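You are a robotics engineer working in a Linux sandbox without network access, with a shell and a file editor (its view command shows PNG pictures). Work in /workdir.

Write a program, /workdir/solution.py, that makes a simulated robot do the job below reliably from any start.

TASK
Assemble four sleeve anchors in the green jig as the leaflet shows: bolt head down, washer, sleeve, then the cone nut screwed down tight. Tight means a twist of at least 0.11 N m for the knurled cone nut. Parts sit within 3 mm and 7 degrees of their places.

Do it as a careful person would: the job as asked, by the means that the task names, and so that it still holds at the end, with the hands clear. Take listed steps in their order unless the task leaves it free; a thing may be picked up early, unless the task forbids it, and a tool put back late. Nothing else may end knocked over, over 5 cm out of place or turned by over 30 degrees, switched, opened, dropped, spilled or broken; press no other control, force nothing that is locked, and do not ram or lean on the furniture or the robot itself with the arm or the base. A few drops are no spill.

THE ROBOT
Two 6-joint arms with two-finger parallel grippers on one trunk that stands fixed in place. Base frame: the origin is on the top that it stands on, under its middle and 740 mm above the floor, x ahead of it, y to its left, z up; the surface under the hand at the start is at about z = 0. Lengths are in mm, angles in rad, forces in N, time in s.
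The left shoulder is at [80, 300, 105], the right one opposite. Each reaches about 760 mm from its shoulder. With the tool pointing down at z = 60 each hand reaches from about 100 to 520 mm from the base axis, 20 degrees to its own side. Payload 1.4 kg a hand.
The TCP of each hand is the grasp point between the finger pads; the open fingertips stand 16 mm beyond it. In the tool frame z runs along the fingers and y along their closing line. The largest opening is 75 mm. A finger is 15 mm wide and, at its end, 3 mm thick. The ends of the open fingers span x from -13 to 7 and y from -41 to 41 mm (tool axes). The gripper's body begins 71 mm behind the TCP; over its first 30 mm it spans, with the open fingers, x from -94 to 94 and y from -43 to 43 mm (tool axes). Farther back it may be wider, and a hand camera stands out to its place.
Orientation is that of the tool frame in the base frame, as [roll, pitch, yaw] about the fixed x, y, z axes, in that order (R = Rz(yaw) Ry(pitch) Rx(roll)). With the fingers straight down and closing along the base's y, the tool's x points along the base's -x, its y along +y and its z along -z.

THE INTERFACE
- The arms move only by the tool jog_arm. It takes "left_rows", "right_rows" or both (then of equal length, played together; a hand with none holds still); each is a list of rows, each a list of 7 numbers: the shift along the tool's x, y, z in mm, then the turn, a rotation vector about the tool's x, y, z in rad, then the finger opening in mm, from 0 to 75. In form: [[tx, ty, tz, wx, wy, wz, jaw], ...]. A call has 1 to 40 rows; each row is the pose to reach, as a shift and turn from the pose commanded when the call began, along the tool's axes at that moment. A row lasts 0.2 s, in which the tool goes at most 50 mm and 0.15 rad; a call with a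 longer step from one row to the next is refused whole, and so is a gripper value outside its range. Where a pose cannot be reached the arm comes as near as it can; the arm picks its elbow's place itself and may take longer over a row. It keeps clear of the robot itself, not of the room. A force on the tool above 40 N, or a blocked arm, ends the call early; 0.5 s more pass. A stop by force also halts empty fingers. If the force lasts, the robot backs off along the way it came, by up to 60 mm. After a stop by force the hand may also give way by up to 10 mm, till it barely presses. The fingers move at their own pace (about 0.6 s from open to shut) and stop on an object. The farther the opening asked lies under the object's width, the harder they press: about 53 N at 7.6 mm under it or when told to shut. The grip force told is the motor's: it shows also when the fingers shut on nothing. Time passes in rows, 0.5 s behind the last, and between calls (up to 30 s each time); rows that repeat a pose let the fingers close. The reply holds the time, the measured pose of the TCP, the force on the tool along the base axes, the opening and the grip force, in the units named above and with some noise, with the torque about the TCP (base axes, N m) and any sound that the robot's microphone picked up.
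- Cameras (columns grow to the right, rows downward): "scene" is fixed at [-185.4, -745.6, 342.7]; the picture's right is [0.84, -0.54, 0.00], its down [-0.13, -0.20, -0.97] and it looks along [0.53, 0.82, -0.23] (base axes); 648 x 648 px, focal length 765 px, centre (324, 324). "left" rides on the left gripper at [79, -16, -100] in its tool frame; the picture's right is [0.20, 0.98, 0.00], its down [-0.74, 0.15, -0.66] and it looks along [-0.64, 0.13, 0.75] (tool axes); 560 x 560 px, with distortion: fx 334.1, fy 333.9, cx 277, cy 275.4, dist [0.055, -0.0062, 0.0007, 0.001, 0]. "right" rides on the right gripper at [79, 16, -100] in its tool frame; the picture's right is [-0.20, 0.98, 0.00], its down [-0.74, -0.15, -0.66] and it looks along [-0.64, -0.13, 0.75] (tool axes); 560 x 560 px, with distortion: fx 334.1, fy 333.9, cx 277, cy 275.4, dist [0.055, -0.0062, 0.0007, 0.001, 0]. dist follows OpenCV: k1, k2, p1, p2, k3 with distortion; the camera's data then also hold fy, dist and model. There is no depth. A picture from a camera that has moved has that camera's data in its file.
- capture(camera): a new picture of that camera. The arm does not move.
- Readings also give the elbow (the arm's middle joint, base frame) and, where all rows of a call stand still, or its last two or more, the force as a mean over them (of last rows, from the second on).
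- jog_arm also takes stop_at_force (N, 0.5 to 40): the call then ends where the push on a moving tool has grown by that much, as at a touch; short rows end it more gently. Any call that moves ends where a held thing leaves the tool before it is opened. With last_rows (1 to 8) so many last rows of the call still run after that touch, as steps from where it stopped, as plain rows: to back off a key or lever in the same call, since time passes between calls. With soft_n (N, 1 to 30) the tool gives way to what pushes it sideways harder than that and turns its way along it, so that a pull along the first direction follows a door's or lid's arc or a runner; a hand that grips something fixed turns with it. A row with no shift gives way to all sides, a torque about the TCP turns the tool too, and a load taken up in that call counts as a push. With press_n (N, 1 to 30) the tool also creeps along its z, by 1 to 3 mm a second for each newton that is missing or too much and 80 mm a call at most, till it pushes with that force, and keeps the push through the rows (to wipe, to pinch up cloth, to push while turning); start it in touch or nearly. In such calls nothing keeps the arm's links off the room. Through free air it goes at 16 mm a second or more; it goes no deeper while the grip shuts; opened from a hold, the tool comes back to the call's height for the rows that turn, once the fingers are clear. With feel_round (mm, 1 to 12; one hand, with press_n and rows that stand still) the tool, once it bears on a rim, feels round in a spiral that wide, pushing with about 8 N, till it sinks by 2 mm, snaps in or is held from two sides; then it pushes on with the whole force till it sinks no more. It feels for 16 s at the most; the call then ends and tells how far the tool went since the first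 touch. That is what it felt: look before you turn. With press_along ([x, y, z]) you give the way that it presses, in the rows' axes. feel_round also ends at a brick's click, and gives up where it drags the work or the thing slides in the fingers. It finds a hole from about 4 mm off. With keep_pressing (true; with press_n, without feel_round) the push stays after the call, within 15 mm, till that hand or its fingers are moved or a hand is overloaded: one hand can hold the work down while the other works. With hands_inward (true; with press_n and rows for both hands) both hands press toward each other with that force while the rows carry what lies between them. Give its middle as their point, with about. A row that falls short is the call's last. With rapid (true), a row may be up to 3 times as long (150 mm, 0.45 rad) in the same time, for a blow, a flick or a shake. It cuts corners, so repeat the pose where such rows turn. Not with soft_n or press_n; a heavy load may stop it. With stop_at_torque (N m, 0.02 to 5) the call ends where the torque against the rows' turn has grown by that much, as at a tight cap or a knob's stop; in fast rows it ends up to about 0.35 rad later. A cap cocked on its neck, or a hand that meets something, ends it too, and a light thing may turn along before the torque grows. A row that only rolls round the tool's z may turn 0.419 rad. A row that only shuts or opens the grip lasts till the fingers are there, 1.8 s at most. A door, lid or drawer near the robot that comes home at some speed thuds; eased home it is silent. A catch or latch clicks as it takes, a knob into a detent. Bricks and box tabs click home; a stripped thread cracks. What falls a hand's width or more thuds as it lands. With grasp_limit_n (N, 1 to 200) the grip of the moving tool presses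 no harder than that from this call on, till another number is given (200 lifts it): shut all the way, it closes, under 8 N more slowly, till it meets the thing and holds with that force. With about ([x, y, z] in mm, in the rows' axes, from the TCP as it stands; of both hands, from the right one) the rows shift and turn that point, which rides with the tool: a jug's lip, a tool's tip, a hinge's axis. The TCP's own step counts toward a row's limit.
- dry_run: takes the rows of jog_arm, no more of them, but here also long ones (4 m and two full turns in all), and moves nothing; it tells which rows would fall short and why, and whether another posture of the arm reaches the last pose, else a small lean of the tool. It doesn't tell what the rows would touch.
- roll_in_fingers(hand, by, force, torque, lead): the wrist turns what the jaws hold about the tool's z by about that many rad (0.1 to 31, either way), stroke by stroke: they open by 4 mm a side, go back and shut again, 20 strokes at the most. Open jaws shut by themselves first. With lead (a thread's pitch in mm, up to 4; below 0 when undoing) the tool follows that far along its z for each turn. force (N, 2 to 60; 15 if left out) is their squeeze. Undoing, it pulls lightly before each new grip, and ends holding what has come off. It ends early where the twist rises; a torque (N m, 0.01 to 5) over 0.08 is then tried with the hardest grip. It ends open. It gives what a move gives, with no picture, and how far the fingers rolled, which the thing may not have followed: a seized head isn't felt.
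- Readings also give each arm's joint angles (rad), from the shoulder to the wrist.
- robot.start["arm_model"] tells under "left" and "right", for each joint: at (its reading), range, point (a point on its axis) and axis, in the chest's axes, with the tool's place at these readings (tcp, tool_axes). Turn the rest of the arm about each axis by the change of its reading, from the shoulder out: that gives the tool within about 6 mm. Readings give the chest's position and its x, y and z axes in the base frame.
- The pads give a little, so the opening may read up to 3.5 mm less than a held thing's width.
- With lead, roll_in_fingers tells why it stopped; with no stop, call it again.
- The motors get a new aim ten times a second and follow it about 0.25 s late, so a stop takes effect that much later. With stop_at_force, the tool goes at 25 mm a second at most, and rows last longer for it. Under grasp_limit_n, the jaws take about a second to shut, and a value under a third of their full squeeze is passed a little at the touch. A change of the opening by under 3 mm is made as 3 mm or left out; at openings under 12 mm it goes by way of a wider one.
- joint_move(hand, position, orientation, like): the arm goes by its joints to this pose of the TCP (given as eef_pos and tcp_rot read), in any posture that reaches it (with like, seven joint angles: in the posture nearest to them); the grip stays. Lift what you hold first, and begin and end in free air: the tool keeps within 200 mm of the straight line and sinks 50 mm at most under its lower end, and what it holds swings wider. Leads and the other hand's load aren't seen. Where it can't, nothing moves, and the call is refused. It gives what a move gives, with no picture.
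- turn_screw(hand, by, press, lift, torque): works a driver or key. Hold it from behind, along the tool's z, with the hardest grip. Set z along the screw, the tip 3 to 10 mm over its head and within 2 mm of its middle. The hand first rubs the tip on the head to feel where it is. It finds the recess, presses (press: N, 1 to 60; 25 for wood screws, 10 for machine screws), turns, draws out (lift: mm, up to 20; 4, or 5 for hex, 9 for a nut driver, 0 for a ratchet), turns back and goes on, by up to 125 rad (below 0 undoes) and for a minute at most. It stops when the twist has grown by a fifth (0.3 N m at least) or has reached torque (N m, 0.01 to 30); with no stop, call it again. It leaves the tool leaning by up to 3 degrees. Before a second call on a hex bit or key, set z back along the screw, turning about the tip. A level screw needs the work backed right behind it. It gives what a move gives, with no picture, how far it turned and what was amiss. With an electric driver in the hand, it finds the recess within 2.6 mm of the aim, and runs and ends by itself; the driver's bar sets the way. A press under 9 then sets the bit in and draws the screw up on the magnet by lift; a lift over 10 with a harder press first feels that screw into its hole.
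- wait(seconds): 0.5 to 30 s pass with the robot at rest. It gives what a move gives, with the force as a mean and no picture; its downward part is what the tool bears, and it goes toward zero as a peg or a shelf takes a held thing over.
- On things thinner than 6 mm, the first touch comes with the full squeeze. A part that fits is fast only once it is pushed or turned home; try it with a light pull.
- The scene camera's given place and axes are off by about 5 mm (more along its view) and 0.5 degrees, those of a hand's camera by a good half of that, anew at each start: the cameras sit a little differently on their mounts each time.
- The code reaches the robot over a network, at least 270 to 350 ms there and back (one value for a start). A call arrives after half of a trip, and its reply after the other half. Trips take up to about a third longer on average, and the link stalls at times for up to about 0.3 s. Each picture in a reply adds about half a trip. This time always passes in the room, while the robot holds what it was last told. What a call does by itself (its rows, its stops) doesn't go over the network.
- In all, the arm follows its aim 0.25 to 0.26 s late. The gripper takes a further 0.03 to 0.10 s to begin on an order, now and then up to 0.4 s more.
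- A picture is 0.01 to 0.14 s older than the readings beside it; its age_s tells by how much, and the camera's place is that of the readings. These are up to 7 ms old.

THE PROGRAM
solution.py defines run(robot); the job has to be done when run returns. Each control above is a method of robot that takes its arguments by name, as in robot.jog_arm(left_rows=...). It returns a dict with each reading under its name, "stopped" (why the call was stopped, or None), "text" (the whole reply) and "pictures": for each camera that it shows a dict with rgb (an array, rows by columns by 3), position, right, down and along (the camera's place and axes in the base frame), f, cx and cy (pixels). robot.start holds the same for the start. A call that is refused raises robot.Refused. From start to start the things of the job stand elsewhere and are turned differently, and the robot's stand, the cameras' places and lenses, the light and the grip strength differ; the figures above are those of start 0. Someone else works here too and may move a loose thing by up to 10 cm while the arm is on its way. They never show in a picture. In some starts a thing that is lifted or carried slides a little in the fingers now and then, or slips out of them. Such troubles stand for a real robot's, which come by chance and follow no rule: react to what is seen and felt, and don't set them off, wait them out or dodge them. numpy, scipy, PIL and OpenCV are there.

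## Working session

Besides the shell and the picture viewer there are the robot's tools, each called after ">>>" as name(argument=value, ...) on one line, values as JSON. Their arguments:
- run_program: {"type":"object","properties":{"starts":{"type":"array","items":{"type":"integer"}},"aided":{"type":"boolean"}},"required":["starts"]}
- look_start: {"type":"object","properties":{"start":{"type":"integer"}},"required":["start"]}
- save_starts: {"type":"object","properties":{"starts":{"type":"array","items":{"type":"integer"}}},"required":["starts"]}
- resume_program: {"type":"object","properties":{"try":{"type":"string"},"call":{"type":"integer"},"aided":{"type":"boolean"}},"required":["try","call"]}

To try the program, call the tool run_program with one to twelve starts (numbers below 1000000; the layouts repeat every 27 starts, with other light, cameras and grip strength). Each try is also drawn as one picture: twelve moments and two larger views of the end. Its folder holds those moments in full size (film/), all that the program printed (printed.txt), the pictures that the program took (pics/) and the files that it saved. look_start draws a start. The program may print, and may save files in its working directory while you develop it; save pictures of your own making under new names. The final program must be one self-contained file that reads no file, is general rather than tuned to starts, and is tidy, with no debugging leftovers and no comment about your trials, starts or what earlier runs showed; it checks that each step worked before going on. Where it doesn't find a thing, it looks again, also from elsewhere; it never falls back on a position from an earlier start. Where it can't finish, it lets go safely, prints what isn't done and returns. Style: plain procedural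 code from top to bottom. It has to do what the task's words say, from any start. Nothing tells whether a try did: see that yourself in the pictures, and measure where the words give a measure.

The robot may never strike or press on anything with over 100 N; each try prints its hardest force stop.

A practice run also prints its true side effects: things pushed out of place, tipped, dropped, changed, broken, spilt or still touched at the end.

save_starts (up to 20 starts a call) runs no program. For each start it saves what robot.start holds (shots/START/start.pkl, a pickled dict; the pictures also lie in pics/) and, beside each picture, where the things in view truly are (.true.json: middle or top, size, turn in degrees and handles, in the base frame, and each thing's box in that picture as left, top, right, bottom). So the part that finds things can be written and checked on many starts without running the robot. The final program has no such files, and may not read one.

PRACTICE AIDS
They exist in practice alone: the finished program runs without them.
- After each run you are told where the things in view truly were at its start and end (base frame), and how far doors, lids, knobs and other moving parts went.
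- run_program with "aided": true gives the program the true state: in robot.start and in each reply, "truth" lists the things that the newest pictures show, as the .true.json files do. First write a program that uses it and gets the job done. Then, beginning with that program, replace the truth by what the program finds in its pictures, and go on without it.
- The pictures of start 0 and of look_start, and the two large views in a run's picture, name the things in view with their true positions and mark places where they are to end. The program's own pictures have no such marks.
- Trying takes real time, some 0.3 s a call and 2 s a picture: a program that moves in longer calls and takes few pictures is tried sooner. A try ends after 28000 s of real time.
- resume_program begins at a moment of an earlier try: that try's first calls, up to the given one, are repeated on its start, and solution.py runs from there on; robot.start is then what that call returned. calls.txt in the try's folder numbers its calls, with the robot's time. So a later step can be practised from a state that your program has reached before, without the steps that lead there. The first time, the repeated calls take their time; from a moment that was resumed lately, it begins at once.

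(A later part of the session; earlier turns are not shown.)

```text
truly, at the end (base frame, mm): anchor jig middle [200.0, 56.0, 14.0], turned -172.0 degrees; hex bolt middle [308.0, 357.0, 52.0], turned -83.0 degrees; broad washer middle [244.0, 349.0, 23.0], turned -83.0 degrees; anchor sleeve middle [331.0, -234.0, 29.0], turned 31.0 degrees; hex bolt middle [314.0, 300.0, 52.0], turned -83.0 degrees; broad washer middle [251.0, 293.0, 23.0], turned -83.0 degrees; anchor sleeve middle [330.0, -198.0, 29.0], turned -113.0 degrees; hex bolt middle [321.0, 244.0, 52.0], turned -83.0 degrees; broad washer middle [257.0, 236.0, 23.0], turned -83.0 degrees; anchor sleeve middle [255.0, -285.0, 41.0], turned 179.0 degrees; hex bolt middle [327.0, 187.0, 52.0], turned -83.0 degrees; broad washer middle [264.0, 180.0, 23.0], turned -83.0 degrees; anchor sleeve middle [361.0, -140.0, 9.0], turned 87.0 degrees; knurled cone nut middle [263.0, -319.0, 22.0], turned 99.0 degrees; knurled cone nut middle [182.0, -160.0, 9.0], turned -89.0 degrees; knurled cone nut middle [253.0, -243.0, 22.0], turned 163.0 degrees
 ('r', 0.25, False), ('b', 0.24, True), ('b', 0.26, True), ('r', 0.2, False), ('r', 0.22, False), ('b', 0.22, True), ('b', 0.23, True)] [116.02 325.7  260.9 ]
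[   5.4] 160 left fix [] missed [] [('j', 0.85, False), ('j', 0.36, False), ('j', 0.29, False), ('r', 0.32, True), ('r', 0.88, False), ('b', 0.5, True), ('b', 0.46, True), ('r', 0.21, False), ('r', 0.23, False), ('b', 0.23, True), ('b', 0.23, True), ('r', 0.2, False), ('r', 0.2, False), ('b', 0.2, False), ('b', 0.2, False)] [161.59 225.45 277.14]
[   9.2] 20 left fix [] missed [] [('j', 0.85, False), ('j', 0.34, False), ('j', 0.29, False), ('r', 0.41, False), ('r', 0.66, False), ('b', 0.56, False), ('b', 0.52, False)] [195.11  91.43 304.57]
[  13.7] 450 left fix [] missed [] [('r', 0.45, False), ('r', 0.83, False), ('b', 0.64, False), ('b', 0.63, False), ('r', 0.22, False), ('r', 0.2, False), ('b', 0.24, False), ('b', 0.24, False), ('r', 0.25, False), ('r', 0.26, False), ('b', 0.22, False), ('b', 0.23, False)] [157.26 366.77 275.35]
[  17.9] leaflet left fix [] missed [] [] [182.57 176.46 311.09]
[  21.1] park left fix [] missed [] [] [125.12 360.47 262.13]
[  23.7] -240 right fix ['board'] missed [] [('r', 0.35, False), ('r', 0.57, False), ('b', 0.71, True), ('b', 0.85, True), ('r', 0.24, True), ('r', 0.24, False), ('b', 0.23, False), ('b', 0.27, False), ('r', 0.25, False), ('r', 0.26, False), ('b', 0.28, False), ('b', 0.25, False)] [ 156.11 -247.48  269.7 ]
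[  26.8] -120 right fix ['board'] missed [] [('j', 0.52, False), ('j', 0.44, False), ('j', 0.34, False), ('r', 0.45, False), ('r', 0.47, False), ('b', 0.69, True), ('b', 0.84, True), ('r', 0.28, True), ('r', 0.24, False), ('b', 0.27, True), ('b', 0.29, True), ('r', 0.24, False), ('r', 0.27, False), ('b', 0.26, False), ('b', 0.26, False)] [ 140.17 -200.12  260.22]
[  30.6] -350 right fix ['board'] missed [] [] [ 101.26 -342.92  248.85]
[  34.9] 30 right fix ['board'] missed [] [('j', 0.91, False), ('j', 0.34, False), ('j', 0.41, False)] [173.73 -61.2  273.06]
[  39.0] board right fix ['board'] missed [] [] [ 235.58 -158.29  267.07]
[  45.3] board right fix ['board'] missed [] [('j', 0.35, True)] [ 190.44 -300.79  276.74]
[  49.6] board right fix ['board'] missed [] [] [ 170.05 -291.    269.5 ]
[  53.2] leaflet right fix ['board'] missed [] [] [ 186.53 -101.04  307.11]
[  56.3] park right fix ['board'] missed [] [] [  82.96 -229.2   217.63]
[  56.3] [   0.      0.      0.      0.      0.      0.    264.59 -231.59  -90.22]
[  56.3] cpu 11 calls 30

start 10: the program ran to its end; ended at 83 s after 42 calls; force stops 0; side effects: none; picture: runs/009_start10/film.png
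truly, at the start (base frame, mm): anchor jig middle [236.0, 163.0, 14.0], turned -172.0 degrees; hex bolt middle [288.0, 584.0, 52.0], turned -97.0 degrees; broad washer middle [224.0, 592.0, 23.0], turned -97.0 degrees; hex bolt middle [281.0, 527.0, 52.0], turned -97.0 degrees; broad washer middle [218.0, 535.0, 23.0], turned -97.0 degrees; anchor sleeve middle [292.0, -1.0, 41.0], turned -90.0 degrees; hex bolt middle [274.0, 471.0, 52.0], turned -97.0 degrees; broad washer middle [211.0, 479.0, 23.0], turned -97.0 degrees; anchor sleeve middle [222.0, -23.0, 41.0], turned 176.0 degrees; hex bolt middle [267.0, 414.0, 52.0], turned -97.0 degrees; broad washer middle [204.0, 422.0, 23.0], turned -97.0 degrees; anchor sleeve middle [270.0, -67.0, 41.0], turned -115.0 degrees; knurled cone nut middle [243.0, 17.0, 22.0], turned -33.0 degrees; knurled cone nut middle [336.0, -40.0, 10.0], turned 48.0 degrees; knurled cone nut middle [274.0, 55.0, 22.0], turned -128.0 degrees; knurled cone nut middle [258.0, -159.0, 9.0], turned 1.0 degrees
truly, at the end (base frame, mm): anchor jig middle [236.0, 163.0, 14.0], turned -172.0 degrees; hex bolt middle [288.0, 584.0, 52.0], turned -97.0 degrees; broad washer middle [224.0, 592.0, 23.0], turned -97.0 degrees; anchor sleeve middle [361.0, -121.0, 9.0], turned -89.0 degrees; hex bolt middle [281.0, 527.0, 52.0], turned -97.0 degrees; broad washer middle [218.0, 535.0, 23.0], turned -97.0 degrees; hex bolt middle [274.0, 471.0, 52.0], turned -97.0 degrees; broad washer middle [211.0, 479.0, 23.0], turned -97.0 degrees; anchor sleeve middle [222.0, -23.0, 41.0], turned 176.0 degrees; hex bolt middle [267.0, 414.0, 52.0], turned -97.0 degrees; broad washer middle [204.0, 422.0, 23.0], turned -97.0 degrees; knurled cone nut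 middle [243.0, 17.0, 22.0], turned -33.0 degrees; knurled cone nut middle [274.0, 55.0, 22.0], turned -128.0 degrees; knurled cone nut middle [258.0, -159.0, 9.0], turned 1.0 degrees; hex bolt board middle [246.0, 503.0, 14.0], turned -97.0 degrees; blue cloth middle [135.0, -482.0, 20.0], its own corners [[141.0, -362.0, 1.0], [179.0, -474.0, 3.0], [58.0, -540.0, 1.0], [79.0, -415.0, 1.0]], 29% lying open
9, False), ('b', 0.63, False), ('r', 0.49, False), ('r', 0.29, False), ('b', 0.51, False), ('b', 0.52, False), ('r', 0.23, False), ('r', 0.22, False), ('b', 0.27, False), ('b', 0.26, False)] [161.92 226.78 278.06]
[  10.0] 20 left fix ['jig', 'board'] missed [] [('j', 0.86, True), ('r', 0.51, True), ('r', 0.47, False), ('b', 0.68, True), ('b', 0.79, True), ('r', 0.25, False), ('r', 0.23, False), ('b', 0.27, False), ('b', 0.25, False), ('r', 0.23, True), ('r', 0.25, False), ('b', 0.25, True), ('b', 0.24, True)] [192.56  90.82 310.27]
[  14.8] 450 left fix [] missed [] [('r', 0.43, True), ('r', 0.84, False), ('b', 0.6, True), ('b', 0.5, True), ('r', 0.24, False), ('r', 0.23, True), ('b', 0.25, True), ('b', 0.24, True), ('r', 0.24, True), ('r', 0.25, False), ('b', 0.28, True), ('b', 0.25, True)] [157.36 365.89 272.77]
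[  19.3] jig left fix ['jig', 'board'] missed [] [('j', 0.84, True), ('r', 0.47, False), ('r', 0.57, False), ('b', 0.63, True), ('b', 0.74, True)] [167.29 235.78 249.94]
[  25.5] jig left fix ['jig'] missed [] [] [175.25 110.1  265.95]
[  29.6] jig left fix ['jig', 'board'] missed [] [] [152.12 122.17 247.33]
[  32.6] leaflet left fix ['jig', 'board'] missed [] [] [160.71 166.42 308.29]
[  35.7] park left fix ['jig'] missed [] [] [111.58 298.77 252.15]
[  38.5] -240 right fix [] missed ['board'] [] [ 157.53 -224.82  267.41]
[  41.5] -120 right fix ['board'] missed ['jig'] [('r', 0.35, False), ('r', 0.47, False), ('b', 0.63, True), ('b', 0.77, True), ('r', 0.23, False), ('r', 0.23, False), ('b', 0.22, False), ('b', 0.26, False)] [ 161.98 -191.72  267.94]
[  45.4] -350 right fix [] missed [] [] [ 116.29 -241.4   256.03]
[  49.6] 30 right fix ['board'] missed ['jig'] [('j', 0.9, False), ('j', 0.39, False), ('j', 0.48, False)] [201.45 -44.35 343.44]
[  52.9] board right fix ['board'] missed [] [] [245.12 -25.51 308.06]
[  59.3] board right fix ['jig', 'board'] missed [] [] [ 157.76 -106.93  267.77]
[  63.5] board right fix ['jig', 'board'] missed [] [] [145.3  -69.54 239.54]
[  66.7] jig right fix ['jig', 'board'] missed [] [] [147.17 125.96 285.96]
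[  71.7] jig right fix ['jig', 'board'] missed [] [] [224.55  -8.03 233.06]
[  75.6] jig right fix ['jig', 'board'] missed [] [] [110.48 112.24 262.34]
[  79.5] leaflet right fix ['jig', 'board'] missed [] [] [ 149.38 -127.03  328.42]
[  82.6] park right fix ['board'] missed [] [] [ 128.44 -282.44  256.94]
[  82.6] [238.81 163.3    7.22   0.     0.     0.   260.97 -30.29 -90.47]
[  82.6] cpu 13 calls 42

start 11: the program ran to its end; ended at 57 s after 30 calls; force stops 0; side effects: none; picture: runs/009_start11/film.png
truly, at the start (base frame, mm): anchor jig middle [192.0, 191.0, 14.0], turned 109.0 degrees; hex bolt middle [284.0, 533.0, 52.0], turned -86.0 degrees; broad washer middle [221.0, 528.0, 23.0], turned -86.0 degrees; anchor sleeve middle [292.0, 6.0, 41.0], turned -90.0 degrees; hex bolt middle [289.0, 476.0, 52.0], turned -86.0 degrees; broad washer middle [225.0, 471.0, 23.0], turned -86.0 degrees; anchor sleeve middle [248.0, -158.0, 41.0], turned 153.0 degrees; hex bolt middle [293.0, 419.0, 52.0], turned -86.0 degrees; broad washer middle [229.0, 415.0, 23.0], turned -86.0 degrees; anchor sleeve middle [255.0, -104.0, 41.0], turned 44.0 degrees; hex bolt middle [297.0, 362.0, 52.0], turned -86.0 degrees; broad washer middle [233.0, 358.0, 23.0], turned -86.0 degrees; anchor sleeve middle [287.0, -231.0, 9.0], turned 178.0 degrees; knurled cone nut middle [212.0, 8.0, 22.0], turned -63.0 degrees; knurled cone nut middle [339.0, -56.0, 10.0], turned -32.0 degrees; knurled cone nut middle [337.0, -146.0, 9.0], turned -95.0 degrees
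truly, at the end (base frame, mm): anchor jig middle [192.0, 191.0, 14.0], turned 109.0 degrees; hex bolt middle [284.0, 533.0, 52.0], turned -86.0 degrees; broad washer middle [221.0, 528.0, 23.0], turned -86.0 degrees; anchor sleeve middle [292.0, 6.0, 41.0], turned -90.0 degrees; hex bolt middle [289.0, 476.0, 52.0], turned -86.0 degrees; broad washer middle [225.0, 471.0, 23.0], turned -86.0 degrees; anchor sleeve middle [248.0, -158.0, 41.0], turned 153.0 degrees; hex bolt middle [293.0, 419.0, 52.0], turned -86.0 degrees; broad washer middle [229.0, 415.0, 23.0], turned -86.0 degrees; anchor sleeve middle [255.0, -104.0, 41.0], turned 44.0 degrees; hex bolt middle [297.0, 362.0, 52.0], turned -86.0 degrees; broad washer middle [233.0, 358.0, 23.0], turned -86.0 degrees; anchor sleeve middle [287.0, -231.0, 9.0], turned 178.0 degrees; knurled cone nut middle [212.0, 8.0, 22.0], turned -63.0 degrees; knurled cone nut middle [337.0, -146.0, 9.0], turned -95.0 degrees; knurled cone nut middle [183.0, -36.0, 9.0], turned 94.0 degrees
 True), ('b', 0.28, True), ('r', 0.26, False), ('r', 0.27, False), ('b', 0.27, False), ('b', 0.27, False)] [114.63 326.2  260.46]
[   5.6] 160 left fix [] missed [] [('j', 0.9, False), ('j', 0.29, False), ('r', 0.38, False), ('r', 0.46, False), ('b', 0.48, False), ('b', 0.5, False)] [161.08 225.7  278.06]
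[   9.3] 20 left fix ['board'] missed [] [('j', 0.87, False), ('j', 0.45, False), ('r', 0.48, True), ('r', 0.49, False), ('b', 0.7, True), ('b', 0.79, True), ('r', 0.3, True), ('r', 0.26, False), ('b', 0.25, False), ('b', 0.24, False)] [194.88  93.29 307.31]
[  14.0] 450 left fix [] missed [] [('r', 0.38, True), ('r', 0.9, False), ('b', 0.58, True), ('b', 0.55, True), ('r', 0.23, False), ('r', 0.26, False), ('b', 0.24, True), ('b', 0.24, False), ('r', 0.23, False), ('r', 0.24, False), ('b', 0.25, True), ('b', 0.24, True)] [157.02 363.19 274.34]
[  18.7] leaflet left fix [] missed [] [] [181.58 174.27 309.31]
[  21.9] park left fix [] missed [] [] [124.05 362.16 260.52]
[  24.8] -240 right fix [] missed ['board'] [('r', 0.36, False), ('r', 0.43, False), ('b', 0.52, False), ('b', 0.68, False), ('r', 0.19, False), ('r', 0.2, False), ('b', 0.24, False), ('b', 0.2, False), ('r', 0.39, False), ('r', 0.3, False), ('b', 0.53, False), ('b', 0.52, False)] [ 142.53 -234.49  274.7 ]
[  28.1] -120 right fix ['board'] missed [] [('r', 0.31, False), ('r', 0.46, False), ('b', 0.67, True), ('b', 0.77, True), ('r', 0.17, False), ('r', 0.19, False), ('b', 0.18, False), ('b', 0.18, False), ('r', 0.17, False), ('r', 0.16, False), ('b', 0.17, False), ('b', 0.18, False)] [ 145.52 -115.79  289.31]
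[  31.8] -350 right fix [] missed ['board'] [] [ 144.34 -241.2   251.71]
[  35.9] 30 right fix ['board'] missed [] [('j', 0.39, False), ('r', 0.4, False), ('r', 0.54, False), ('b', 0.62, True), ('b', 0.74, True), ('r', 0.17, False), ('r', 0.18, False), ('b', 0.18, False), ('b', 0.19, False), ('r', 0.15, False), ('r', 0.17, False), ('b', 0.17, False), ('b', 0.18, False)] [187.3  -95.03 326.96]
[  40.7] board right fix ['board'] missed [] [] [ 226.92 -100.8   269.63]
[  46.7] board right fix ['board'] missed [] [('j', 0.43, False), ('j', 0.19, False)] [ 190.65 -133.73  251.21]
[  50.6] board right fix ['board'] missed [] [] [171.71 -57.43 250.35]
[  53.6] leaflet right fix ['board'] missed [] [] [171.54 -91.61 247.22]
[  56.8] park right fix ['board'] missed [] [] [ 142.53 -233.58  249.61]
[  56.8] [  0.     0.     0.     0.     0.     0.   256.11 -81.55 -90.26]
[  56.8] cpu 11 calls 30

start 15: the program ran to its end; ended at 71 s after 36 calls; force stops 0; side effects: none; picture: runs/009_start15/film.png
truly, at the start (base frame, mm): anchor jig middle [230.0, -12.0, 14.0], turned 150.0 degrees; hex bolt middle [253.0, 360.0, 52.0], turned -68.0 degrees; broad washer middle [193.0, 336.0, 23.0], turned -68.0 degrees; anchor sleeve middle [329.0, -143.0, 29.0], turned 162.0 degrees; hex bolt middle [274.0, 307.0, 52.0], turned -68.0 degrees; broad washer middle [214.0, 283.0, 23.0], turned -68.0 degrees; anchor sleeve middle [326.0, -380.0, 9.0], turned 12.0 degrees; hex bolt middle [294.0, 254.0, 52.0], turned -68.0 degrees; broad washer middle [235.0, 230.0, 23.0], turned -68.0 degrees; anchor sleeve middle [332.0, -248.0, 29.0], turned -149.0 degrees; hex bolt middle [315.0, 201.0, 52.0], turned -68.0 degrees; broad washer middle [256.0, 177.0,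 23.0], turned -68.0 degrees; anchor sleeve middle [330.0, -208.0, 29.0], turned 138.0 degrees; knurled cone nut middle [213.0, -158.0, 22.0], turned -73.0 degrees; knurled cone nut middle [278.0, -244.0, 22.0], turned 102.0 degrees; knurled cone nut middle [224.0, -216.0, 22.0], turned -57.0 degrees
truly, at the end (base frame, mm): anchor jig middle [230.0, -12.0, 14.0], turned 150.0 degrees; hex bolt middle [253.0, 360.0, 52.0], turned -68.0 degrees; broad washer middle [193.0, 336.0, 23.0], turned -68.0 degrees; anchor sleeve middle [329.0, -143.0, 29.0], turned 162.0 degrees; hex bolt middle [274.0, 307.0, 52.0], turned -68.0 degrees; broad washer middle [214.0, 283.0, 23.0], turned -68.0 degrees; anchor sleeve middle [326.0, -380.0, 9.0], turned 12.0 degrees; hex bolt middle [294.0, 254.0, 52.0], turned -68.0 degrees; broad washer middle [235.0, 230.0, 23.0], turned -68.0 degrees; anchor sleeve middle [332.0, -248.0, 29.0], turned -149.0 degrees; hex bolt middle [315.0, 201.0, 52.0], turned -68.0 degrees; broad washer middle [256.0, 177.0, 23.0], turned -68.0 degrees; anchor sleeve middle [330.0, -208.0, 29.0], turned 138.0 degrees; knurled cone nut middle [213.0, -158.0, 22.0], turned -73.0 degrees; knurled cone nut middle [278.0, -244.0, 22.0], turned 102.0 degrees; knurled cone nut middle [224.0, -216.0, 22.0], turned -57.0 degrees
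ix [] missed [] [('j', 0.85, False), ('r', 0.38, False), ('r', 0.83, False), ('b', 0.61, False), ('b', 0.56, False), ('r', 0.18, False), ('r', 0.17, False), ('b', 0.21, False), ('b', 0.18, False), ('r', 0.19, False), ('r', 0.2, False), ('b', 0.21, False), ('b', 0.19, False)] [162.69 225.53 277.26]
[   9.5] 20 left fix [] missed [] [('j', 0.8, False), ('r', 0.39, False), ('r', 0.8, False), ('b', 0.63, False), ('b', 0.73, False)] [195.82  91.51 306.37]
[  14.1] 450 left fix [] missed [] [('r', 0.45, False), ('r', 0.71, False), ('b', 0.54, False), ('b', 0.58, False), ('r', 0.36, False), ('r', 0.36, False), ('b', 0.33, False), ('b', 0.29, False), ('r', 0.21, False), ('r', 0.24, False), ('b', 0.27, False), ('b', 0.3, False)] [155.69 364.21 273.61]
[  18.4] leaflet left fix [] missed [] [] [183.9  176.76 309.2 ]
[  21.8] park left fix [] missed [] [] [124.62 292.46 256.45]
[  24.7] -240 right fix ['board'] missed [] [('r', 0.47, True), ('r', 0.54, False), ('b', 0.72, True), ('b', 0.86, True), ('r', 0.18, False), ('r', 0.19, False), ('b', 0.19, False), ('b', 0.21, False), ('r', 0.19, False), ('r', 0.19, False), ('b', 0.19, False), ('b', 0.2, False)] [ 138.38 -235.79  275.77]
[  28.3] -120 right fix ['board'] missed [] [('j', 0.91, False), ('j', 0.51, False), ('r', 0.37, False), ('r', 0.52, False), ('b', 0.7, True), ('b', 0.82, True), ('r', 0.18, False), ('r', 0.2, False), ('b', 0.18, False), ('b', 0.18, False), ('r', 0.17, False), ('r', 0.21, False), ('b', 0.17, True), ('b', 0.21, False)] [ 139.1  -119.1   286.35]
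[  32.6] -350 right fix ['board'] missed [] [] [ 136.06 -338.66  283.5 ]
[  37.4] 30 right fix ['board', 'jig'] missed [] [('j', 0.85, True)] [207.02  -2.4  351.99]
[  41.5] board right fix ['board'] missed [] [] [ 221.21 -190.15  266.55]
[  47.5] board right fix ['jig', 'board'] missed [] [] [ 184.47 -278.84  255.14]
[  50.7] board right fix ['jig', 'board'] missed [] [] [ 159.12 -226.77  261.22]
[  55.0] jig right fix ['jig', 'board'] missed [] [] [178.69  -9.35 330.38]
[  60.3] jig right fix ['jig', 'board'] missed [] [('r', 0.41, False), ('r', 0.91, False), ('b', 0.56, False), ('b', 0.46, True)] [162.87 -93.38 280.43]
[  64.1] jig right fix ['jig', 'board'] missed [] [] [164.4  -23.63 301.92]
[  66.9] leaflet right fix ['jig', 'board'] missed [] [] [190.66 -85.79 270.79]
[  70.2] park right fix ['board'] missed [] [] [ 150.62 -278.62  272.52]
[  70.2] [ 208.63  -16.63  -31.11    0.      0.      0.    236.73 -235.    -90.63]
[  70.2] cpu 12 calls 36

start 22: the program ran to its end; ended at 86 s after 42 calls; force stops 0; side effects: none; picture: runs/009_start22/film.png
truly, at the start (base frame, mm): anchor jig middle [260.0, 146.0, 14.0], turned 49.0 degrees; hex bolt middle [277.0, 482.0, 52.0], turned -72.0 degrees; broad washer middle [216.0, 463.0, 23.0], turned -72.0 degrees; anchor sleeve middle [244.0, -257.0, 29.0], turned -17.0 degrees; hex bolt middle [295.0, 428.0, 52.0], turned -72.0 degrees; broad washer middle [234.0, 409.0, 23.0], turned -72.0 degrees; anchor sleeve middle [247.0, -135.0, 41.0], turned -120.0 degrees; hex bolt middle [312.0, 374.0, 52.0], turned -72.0 degrees; broad washer middle [251.0, 354.0, 23.0], turned -72.0 degrees; anchor sleeve middle [366.0, -142.0, 9.0], turned -92.0 degrees; hex bolt middle [329.0, 319.0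, 52.0], turned -72.0 degrees; broad washer middle [268.0, 300.0, 23.0], turned -72.0 degrees; anchor sleeve middle [263.0, -192.0, 41.0], turned 115.0 degrees; knurled cone nut middle [213.0, -89.0, 22.0], turned -128.0 degrees; knurled cone nut middle [177.0, -37.0, 9.0], turned 86.0 degrees; knurled cone nut middle [291.0, -125.0, 22.0], turned 78.0 degrees
truly, at the end (base frame, mm): anchor jig middle [260.0, 146.0, 14.0], turned 49.0 degrees; hex bolt middle [277.0, 482.0, 52.0], turned -72.0 degrees; broad washer middle [216.0, 463.0, 23.0], turned -72.0 degrees; anchor sleeve middle [244.0, -257.0, 29.0], turned -17.0 degrees; hex bolt middle [295.0, 428.0, 52.0], turned -72.0 degrees; broad washer middle [234.0, 409.0, 23.0], turned -72.0 degrees; anchor sleeve middle [247.0, -135.0, 41.0], turned -120.0 degrees; hex bolt middle [312.0, 374.0, 52.0], turned -72.0 degrees; broad washer middle [251.0, 354.0, 23.0], turned -72.0 degrees; anchor sleeve middle [366.0, -142.0, 9.0], turned -92.0 degrees; hex bolt middle [329.0, 319.0, 52.0], turned -72.0 degrees; broad washer middle [268.0, 300.0, 23.0], turned -72.0 degrees; anchor sleeve middle [263.0, -192.0, 41.0], turned 115.0 degrees; knurled cone nut middle [213.0, -89.0, 22.0], turned -128.0 degrees; knurled cone nut middle [177.0, -37.0, 9.0], turned 86.0 degrees; knurled cone nut middle [291.0, -125.0, 22.0], turned 78.0 degrees
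 19.8] jig left fix ['jig'] missed [] [('j', 0.79, True)] [209.79 230.45 257.64]
[  26.2] jig left fix ['jig'] missed [] [('r', 0.33, False), ('r', 0.66, False), ('b', 0.44, False), ('b', 0.44, False)] [226.01 151.23 263.26]
[  31.0] jig left fix ['jig'] missed [] [('r', 0.28, False), ('r', 0.46, False), ('b', 0.43, False), ('b', 0.29, False), ('r', 0.25, False), ('r', 0.26, False), ('b', 0.19, False), ('b', 0.23, False), ('r', 0.26, False), ('r', 0.23, False), ('b', 0.24, False), ('b', 0.22, False)] [180.87 157.48 262.5 ]
[  34.4] leaflet left fix ['jig'] missed [] [] [181.47 190.64 248.75]
[  37.2] park left fix ['jig'] missed [] [] [108.33 261.89 242.62]
[  40.2] -240 right fix [] missed [] [('r', 0.49, False), ('r', 0.52, False), ('b', 0.63, False), ('b', 0.76, False), ('r', 0.23, False), ('r', 0.21, False), ('b', 0.27, False), ('b', 0.26, False), ('r', 0.22, False), ('r', 0.21, False), ('b', 0.22, False), ('b', 0.2, False)] [ 150.08 -255.12  265.99]
[  43.7] -120 right fix ['board'] missed [] [('r', 0.45, True), ('r', 0.51, False), ('b', 0.65, True), ('b', 0.73, True), ('r', 0.21, False), ('r', 0.22, False), ('b', 0.2, False), ('b', 0.19, True), ('r', 0.22, False), ('r', 0.21, False), ('b', 0.21, True), ('b', 0.22, False)] [ 167.76 -197.18  263.18]
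[  48.0] -350 right fix [] missed ['board'] [('r', 0.44, False), ('r', 0.45, False), ('b', 0.54, False), ('b', 0.53, False)] [ 105.28 -326.17  270.81]
[  53.0] 30 right fix ['jig', 'board'] missed [] [('j', 0.85, True), ('j', 0.39, True), ('j', 0.25, False), ('r', 0.46, False), ('r', 0.46, False), ('b', 0.58, True), ('b', 0.72, True), ('r', 0.22, False), ('r', 0.25, False), ('b', 0.26, False), ('b', 0.23, False), ('r', 0.26, False), ('r', 0.28, False), ('b', 0.24, True), ('b', 0.23, True)] [158.19   1.63 306.98]
[  58.1] board right fix ['board'] missed [] [] [235.7  -67.43 291.36]
[  65.0] board right fix ['jig', 'board'] missed [] [] [ 201.53 -160.33  249.07]
[  69.3] board right fix ['board'] missed [] [] [ 174.19 -155.24  275.01]
[  73.7] jig right fix ['jig', 'board'] missed [] [] [204.32 164.83 257.59]
[  76.0] jig right fix ['jig', 'board'] missed [] [] [200.76 162.67 264.61]
[  78.5] jig right fix ['jig', 'board'] missed [] [] [176.47 143.26 251.23]
[  81.8] leaflet right fix ['board'] missed [] [] [166.1   -9.32 266.65]
[  85.4] park right fix ['board'] missed [] [] [ 114.54 -235.81  250.64]
[  85.4] [ 256.09  151.15   49.61    0.      0.      0.    249.55 -128.69  -90.55]
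[  85.4] cpu 15 calls 42
```

```bash
cd /workdir && ls -la . src && cat src/p1_base.py
```

```text
.:
total 172
drwxr-xr-x  9 agent agent  4096 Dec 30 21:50 .
drwxr-xr-x 22 root  root   4096 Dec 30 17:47 ..
drwxr-xr-x  2 agent agent  4096 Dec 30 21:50 __pycache__
-rw-r--r--  1 agent agent  1413 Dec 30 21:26 dev.py
-rw-r--r--  1 agent agent  1171 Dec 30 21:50 fake.py
-rw-r--r--  1 agent agent   209 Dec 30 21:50 mk.sh
-rw-r--r--  1 agent agent   870 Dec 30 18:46 mont.py
drwxr-xr-x  2 agent agent  4096 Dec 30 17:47 pics
drwxr-xr-x 24 agent agent  4096 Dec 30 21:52 runs
drwxr-xr-x 42 agent agent  4096 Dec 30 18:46 shots
-rw-r--r--  1 agent agent 51164 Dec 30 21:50 solution.py
drwxr-xr-x  2 agent agent  4096 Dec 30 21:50 src
drwxr-xr-x  3 agent agent  4096 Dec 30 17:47 start0
-rw-r--r--  1 agent agent   681 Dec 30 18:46 summ.py
-rw-r--r--  1 agent agent  1483 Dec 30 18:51 t1.py
-rw-r--r--  1 agent agent  1414 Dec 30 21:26 t10.py
-rw-r--r--  1 agent agent  4482 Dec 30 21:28 t11.py
-rw-r--r--  1 agent agent  4448 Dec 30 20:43 t2.py
-rw-r--r--  1 agent agent  1711 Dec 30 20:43 t3.py
-rw-r--r--  1 agent agent   756 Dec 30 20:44 t4.py
-rw-r--r--  1 agent agent  3702 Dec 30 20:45 t5.py
-rw-r--r--  1 agent agent  4304 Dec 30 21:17 t6.py
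-rw-r--r--  1 agent agent   725 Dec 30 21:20 t7.py
-rw-r--r--  1 agent agent   566 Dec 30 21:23 t8.py
-rw-r--r--  1 agent agent   493 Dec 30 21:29 t9.py
-rw-r--r--  1 agent agent   727 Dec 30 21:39 t9b.py
drwxr-xr-x  2 agent agent  4096 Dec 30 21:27 v

src:
total 96
drwxr-xr-x 2 agent agent  4096 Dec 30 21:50 .
drwxr-xr-x 9 agent agent  4096 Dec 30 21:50 ..
-rw-r--r-- 1 agent agent  1802 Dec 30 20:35 e2.py
-rw-r--r-- 1 agent agent  2613 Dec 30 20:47 e3.py
-rw-r--r-- 1 agent agent  1347 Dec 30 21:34 e4.py
-rw-r--r-- 1 agent agent   885 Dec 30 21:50 e5.py
-rw-r--r-- 1 agent agent  1302 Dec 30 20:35 exp_base.py
-rw-r--r-- 1 agent agent  2010 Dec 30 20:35 kin.py
-rw-r--r-- 1 agent agent  9566 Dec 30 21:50 p1_base.py
-rw-r--r-- 1 agent agent 13891 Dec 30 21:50 p2_vision.py
-rw-r--r-- 1 agent agent 12235 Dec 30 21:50 p2b_locate.py
-rw-r--r-- 1 agent agent 13159 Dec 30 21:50 p3_motion.py
-rw-r--r-- 1 agent agent  3083 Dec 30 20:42 vis0.py
-rw-r--r-- 1 agent agent  1428 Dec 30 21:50 zdev.py
"""Assemble four sleeve anchors in the green jig: bolts, washers, sleeves, then cone nuts.

Poses are 4 x 4 frames in the base frame, in mm. A part's frame has its origin in the middle of
its lower end and z along its axis. The arms' readings are off by millimetres and degrees, so every
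picture of the jig and the two boards also corrects a model of each arm's errors.
"""
import cv2
import numpy as np
from scipy.spatial import ConvexHull
from scipy.spatial.transform import Rotation

HANDS = ("left", "right")
SIDE = {"left": -1.0, "right": 1.0}
DEG = np.pi / 180
X, Y, Z = np.eye(3)

arms = {}       # for each hand: its build, its last reading, the jaw order and the part it holds
world = {}      # the robot, the calibration, the fixtures and the parts that are known


# ---------------------------------------------------------------- frames

def unit(v):
    return v / np.maximum(np.linalg.norm(v, axis=-1, keepdims=True), 1e-9)


def rot(vector):
    vector = np.array(vector, float)
    return Rotation.from_rotvec(vector.reshape(-1, 3)).as_matrix().reshape(vector.shape[:-1] + (3, 3))


def spin(axis, angle):
    return rot(np.asarray(angle, float)[..., None] * axis)


def rotvec(R):
    return Rotation.from_matrix(np.array(R).reshape(-1, 3, 3)).as_rotvec().reshape(R.shape[:-2] + (3,))


def frame(R=np.eye(3), p=(0, 0, 0)):
    p = np.asarray(p, float)
    T = np.zeros(np.broadcast_shapes(R.shape[:-2], p.shape[:-1]) + (4, 4))
    T[..., :3, :3], T[..., :3, 3], T[..., 3, 3] = R, p, 1
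    return T


def inv(T):
    R = np.swapaxes(T[..., :3, :3], -1, -2)
    return frame(R, -(R @ T[..., :3, 3:])[..., 0])


def apply(T, points):
    """Points (n x 3) of the frame or frames T, in the outer frame."""
    return np.asarray(points, float) @ np.swapaxes(T[..., :3, :3], -1, -2) + T[..., None, :3, 3]


def local_points(T, points):
    return (points - T[:3, 3]) @ T[:3, :3]


def spot(T, point):
    return T[..., :3, :3] @ np.asarray(point, float) + T[..., :3, 3]


def shifted(T, by):
    return frame(T[..., :3, :3], T[..., :3, 3] + by)


def nudged(T, step, pivot):
    """T turned by step[3:6] about the pivot and shifted by step[:3], along the outer axes."""
    R = rot(step[..., 3:6])
    return frame(R, pivot - (R @ pivot[..., None])[..., 0] + step[..., :3]) @ T


def gap(A, B):
    """The shift and the turn that lead from A to B."""
    turn = rotvec(B[..., :3, :3] @ np.swapaxes(A[..., :3, :3], -1, -2))
    return np.concatenate([B[..., :3, 3] - A[..., :3, 3], turn], -1)


def flat_pose(x, y, yaw, z=0.0):
    return frame(spin(Z, yaw), np.stack(np.broadcast_arrays(x, y, z), -1))


def wrap(angle, period=2 * np.pi):
    return (angle + period / 2) % period - period / 2


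def grid(*axes):
    return np.stack(np.meshgrid(*axes, indexing="ij"), -1).reshape(-1, len(axes))


# ---------------------------------------------------------------- the arms and their errors

JOINTS = [0, 1, 3, 4, 5, 6]
CAMERA_MOUNT = {"left": frame(rot([-0.5992, -0.4879, 1.3038]), [78.7, -16.4, -100.2]),
                "right": frame(rot([-0.5144, -0.6326, 1.6897]), [78.7, 16.4, -100.2])}
LINK_WEIGHTS = np.array([1.2, 1.0, 0.45, 0.4, 0.7]) * 9.81e-3

# The calibration holds, for each arm, joint offsets, sag under load, play, the error of its foot and
# that of its camera; behind the two arms follow x, y and yaw of each fixture.
OFFSET, SAG, PLAY, FOOT, MOUNT = (slice(0, 6), slice(6, 10), slice(10, 12), slice(12, 18), slice(18, 24))
ARM_MEAN = np.r_[np.zeros(6), np.array([0.05, 0.0, 0.3, 0.25, 0.15, 0.15]) * DEG, np.zeros(12)]
ARM_SPREAD = np.r_[np.array([0.9, 0.7, 0.8, 1.9, 1.9, 3.0, 0.04, 0.08, 0.15, 0.3, 0.1, 0.15]) * DEG,
                   5, 5, 2.5, np.array([0.7, 0.9, 0.2]) * DEG, 1.8, 1.8, 3.5, np.full(3, 0.2 * DEG)]
FIXTURES = ("jig", "rack", "board")
SLOT = {"left": np.arange(24), "right": np.arange(24, 48),
        "jig": np.arange(48, 51), "rack": np.arange(51, 54), "board": np.arange(54, 57)}


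def set_up_arm(hand, start):
    """Link lengths and joint ranges, from the model that the robot gives of itself."""
    model = start["arm_model"][hand]
    at, points = np.array(model["at"])[JOINTS], np.array(model["point"])[JOINTS] + start["chest position"]
    axes, tool = np.array(model["axis"])[JOINTS], np.array(model["tool_axes"])
    tcp = np.array(model["tcp"]) + start["chest position"]
    centre = points[4] + axes[4] * ((points[3] - points[4]) @ axes[4])
    fore = points[3] - points[2]
    arms[hand] = dict(
        foot=np.r_[points[0, :2], points[1, 2]], neck=np.linalg.norm((points[1] - points[0])[:2]),
        upper=np.linalg.norm(points[2] - points[1]), fore=np.linalg.norm(fore),
        wrist=np.linalg.norm(centre - points[3]), tool=tool @ (tcp - centre) * [1, 0, 1],
        crook=at[1] + at[2] - np.arctan2(fore @ np.cross(axes[1], Z), fore[2]),
        range=np.array(model["range"])[JOINTS], jaw=75.0, held=None, fix=np.eye(4))


def chain(hand, q):
    """The tool's pose, and a point and the axis of each joint, for ideal joints at the angles q."""
    arm, side = arms[hand], SIDE[hand]
    swing = spin(Z, side * q[..., 0])
    shoulder = arm["foot"] + swing[..., 0] * arm["neck"]
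    elbow = shoulder + (swing @ spin(Y, q[..., 1]))[..., 2] * arm["upper"]
    wrist = elbow + (swing @ spin(Y, q[..., 1] + q[..., 2] - arm["crook"]))[..., 2] * arm["fore"]
    bend = swing @ spin(Y, q[..., 1] + q[..., 2] + q[..., 3])
    centre = wrist + bend[..., 2] * arm["wrist"]
    R = bend @ spin(X, side * (q[..., 4] - np.pi / 2)) @ spin(Z, side * q[..., 5])
    points = np.stack([arm["foot"] + 0 * elbow, shoulder, elbow, wrist, centre, centre], -2)
    axes = np.stack([side * swing[..., 2]] + [swing[..., 1]] * 3 + [side * bend[..., 0], side * R[..., 2]], -2)
    return frame(R, centre + R @ arm["tool"]), points, axes


def ideal_angles(hand, T):
    """The joint angles of an ideal arm for the pose T, and by how many mm the pose is within its span."""
    arm, side = arms[hand], SIDE[hand]
    centre = spot(T, -arm["tool"]) - arm["foot"]
    swing = np.arctan2(centre[..., 1], centre[..., 0])
    R = spin(Z, -swing) @ T[..., :3, :3]
    bend = np.arctan2(R[..., 0, 2], R[..., 2, 2]) % (2 * np.pi)
    out = np.hypot(centre[..., 0], centre[..., 1]) - arm["neck"] - arm["wrist"] * np.sin(bend)
    up = centre[..., 2] - arm["wrist"] * np.cos(bend)
    a, b, span = arm["upper"], arm["fore"], np.hypot(out, up)
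    shoulder = np.arctan2(out, up) - np.arccos(np.clip((a * a + span ** 2 - b * b) / (2 * a * span), -1, 1))
    elbow = np.arccos(np.clip((span ** 2 - a * a - b * b) / (2 * a * b), -1, 1)) + arm["crook"]
    R = spin(Y, -bend) @ R
    yaw, roll = np.arctan2(-R[..., 1, 2], R[..., 2, 2]), np.arctan2(-R[..., 0, 1], R[..., 0, 0])
    q = [side * swing, shoulder, elbow, bend - shoulder - elbow, np.pi / 2 + side * yaw, side * roll]
    return np.stack(q, -1), a + b - span


def gravity_torques(hand, q):
    T, points, axes = chain(hand, q)
    masses = np.stack([points[..., 1:3, :].mean(-2), points[..., 2:4, :].mean(-2), points[..., 3:5, :].mean(-2),
                       points[..., 4, :], spot(T, [-40, 0, -85])], -2)
    lever = masses[..., None, :, :] - points[..., 1:5, None, :]
    moment = axes[..., 1:5, None, 1] * lever[..., 0] - axes[..., 1:5, None, 0] * lever[..., 1]
    return (moment * LINK_WEIGHTS * np.triu(np.ones((4, 5)))).sum(-1)


def joint_errors(hand, q, error):
    torque = gravity_torques(hand, q)
    off = error[..., OFFSET] + np.zeros_like(q)
    off[..., 1:5] += error[..., SAG] * torque
    off[..., 3:5] += error[..., PLAY] * np.tanh(torque[..., 2:] / 0.1)
    return off


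def foot_error(hand, error):
    return nudged(np.eye(4), error[..., FOOT], arms[hand]["foot"] * [1, 1, 0.6])


def arm_error(hand):
    return world["state"][SLOT[hand]]


def modelled_pose(hand, q, error):
    return foot_error(hand, error) @ chain(hand, q + joint_errors(hand, q, error))[0]


def camera_mount(hand, error):
    return CAMERA_MOUNT[hand] @ nudged(np.eye(4), error[..., MOUNT], np.zeros(3))


def true_pose(hand, q=None):
    """Where the tool truly is: the error model, and what the last picture showed beyond it."""
    return modelled_pose(hand, arms[hand]["q"] if q is None else q, arm_error(hand)) @ arms[hand]["fix"]


def motor_angles(hand, T):
    """The readings at which the tool truly stands at T, and how far inside the joints' ranges they lie."""
    error, limits = arm_error(hand), arms[hand]["range"]
    q, slack = ideal_angles(hand, inv(foot_error(hand, error)) @ T @ inv(arms[hand]["fix"]))
    q = q - joint_errors(hand, q - error[OFFSET], error)
    room = np.minimum(q - limits[:, 0], limits[:, 1] - q).min(-1)
    return q, np.minimum(room, (slack - 8) / 150)


def note_reading(reply):
    for hand in HANDS:
        read = frame(Rotation.from_euler("xyz", reply[hand + "_tcp_rot"]).as_matrix(), reply[hand + "_eef_pos"])
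        arms[hand].update(read=read, q=ideal_angles(hand, read)[0], opening=reply[hand + "_opening"],
                          force=np.array(reply[hand + "_contact_force"]),
                          torque=np.array(reply[hand + "_ft_torque"]))
    return reply


def set_up(robot):
    world.update(robot=robot, state=np.r_[ARM_MEAN, ARM_MEAN, np.zeros(9)], found=set(), leaflet=None, parts=[],
                 ceiling=105.0, hints={}, random=np.random.default_rng(1),
                 spread=np.diag(np.r_[ARM_SPREAD, ARM_SPREAD, np.ones(9)] ** 2))
    for hand in HANDS:
        set_up_arm(hand, robot.start)
    note_reading(robot.start)
    for arm in arms.values():
        arm["aim"] = arm["read"]
```

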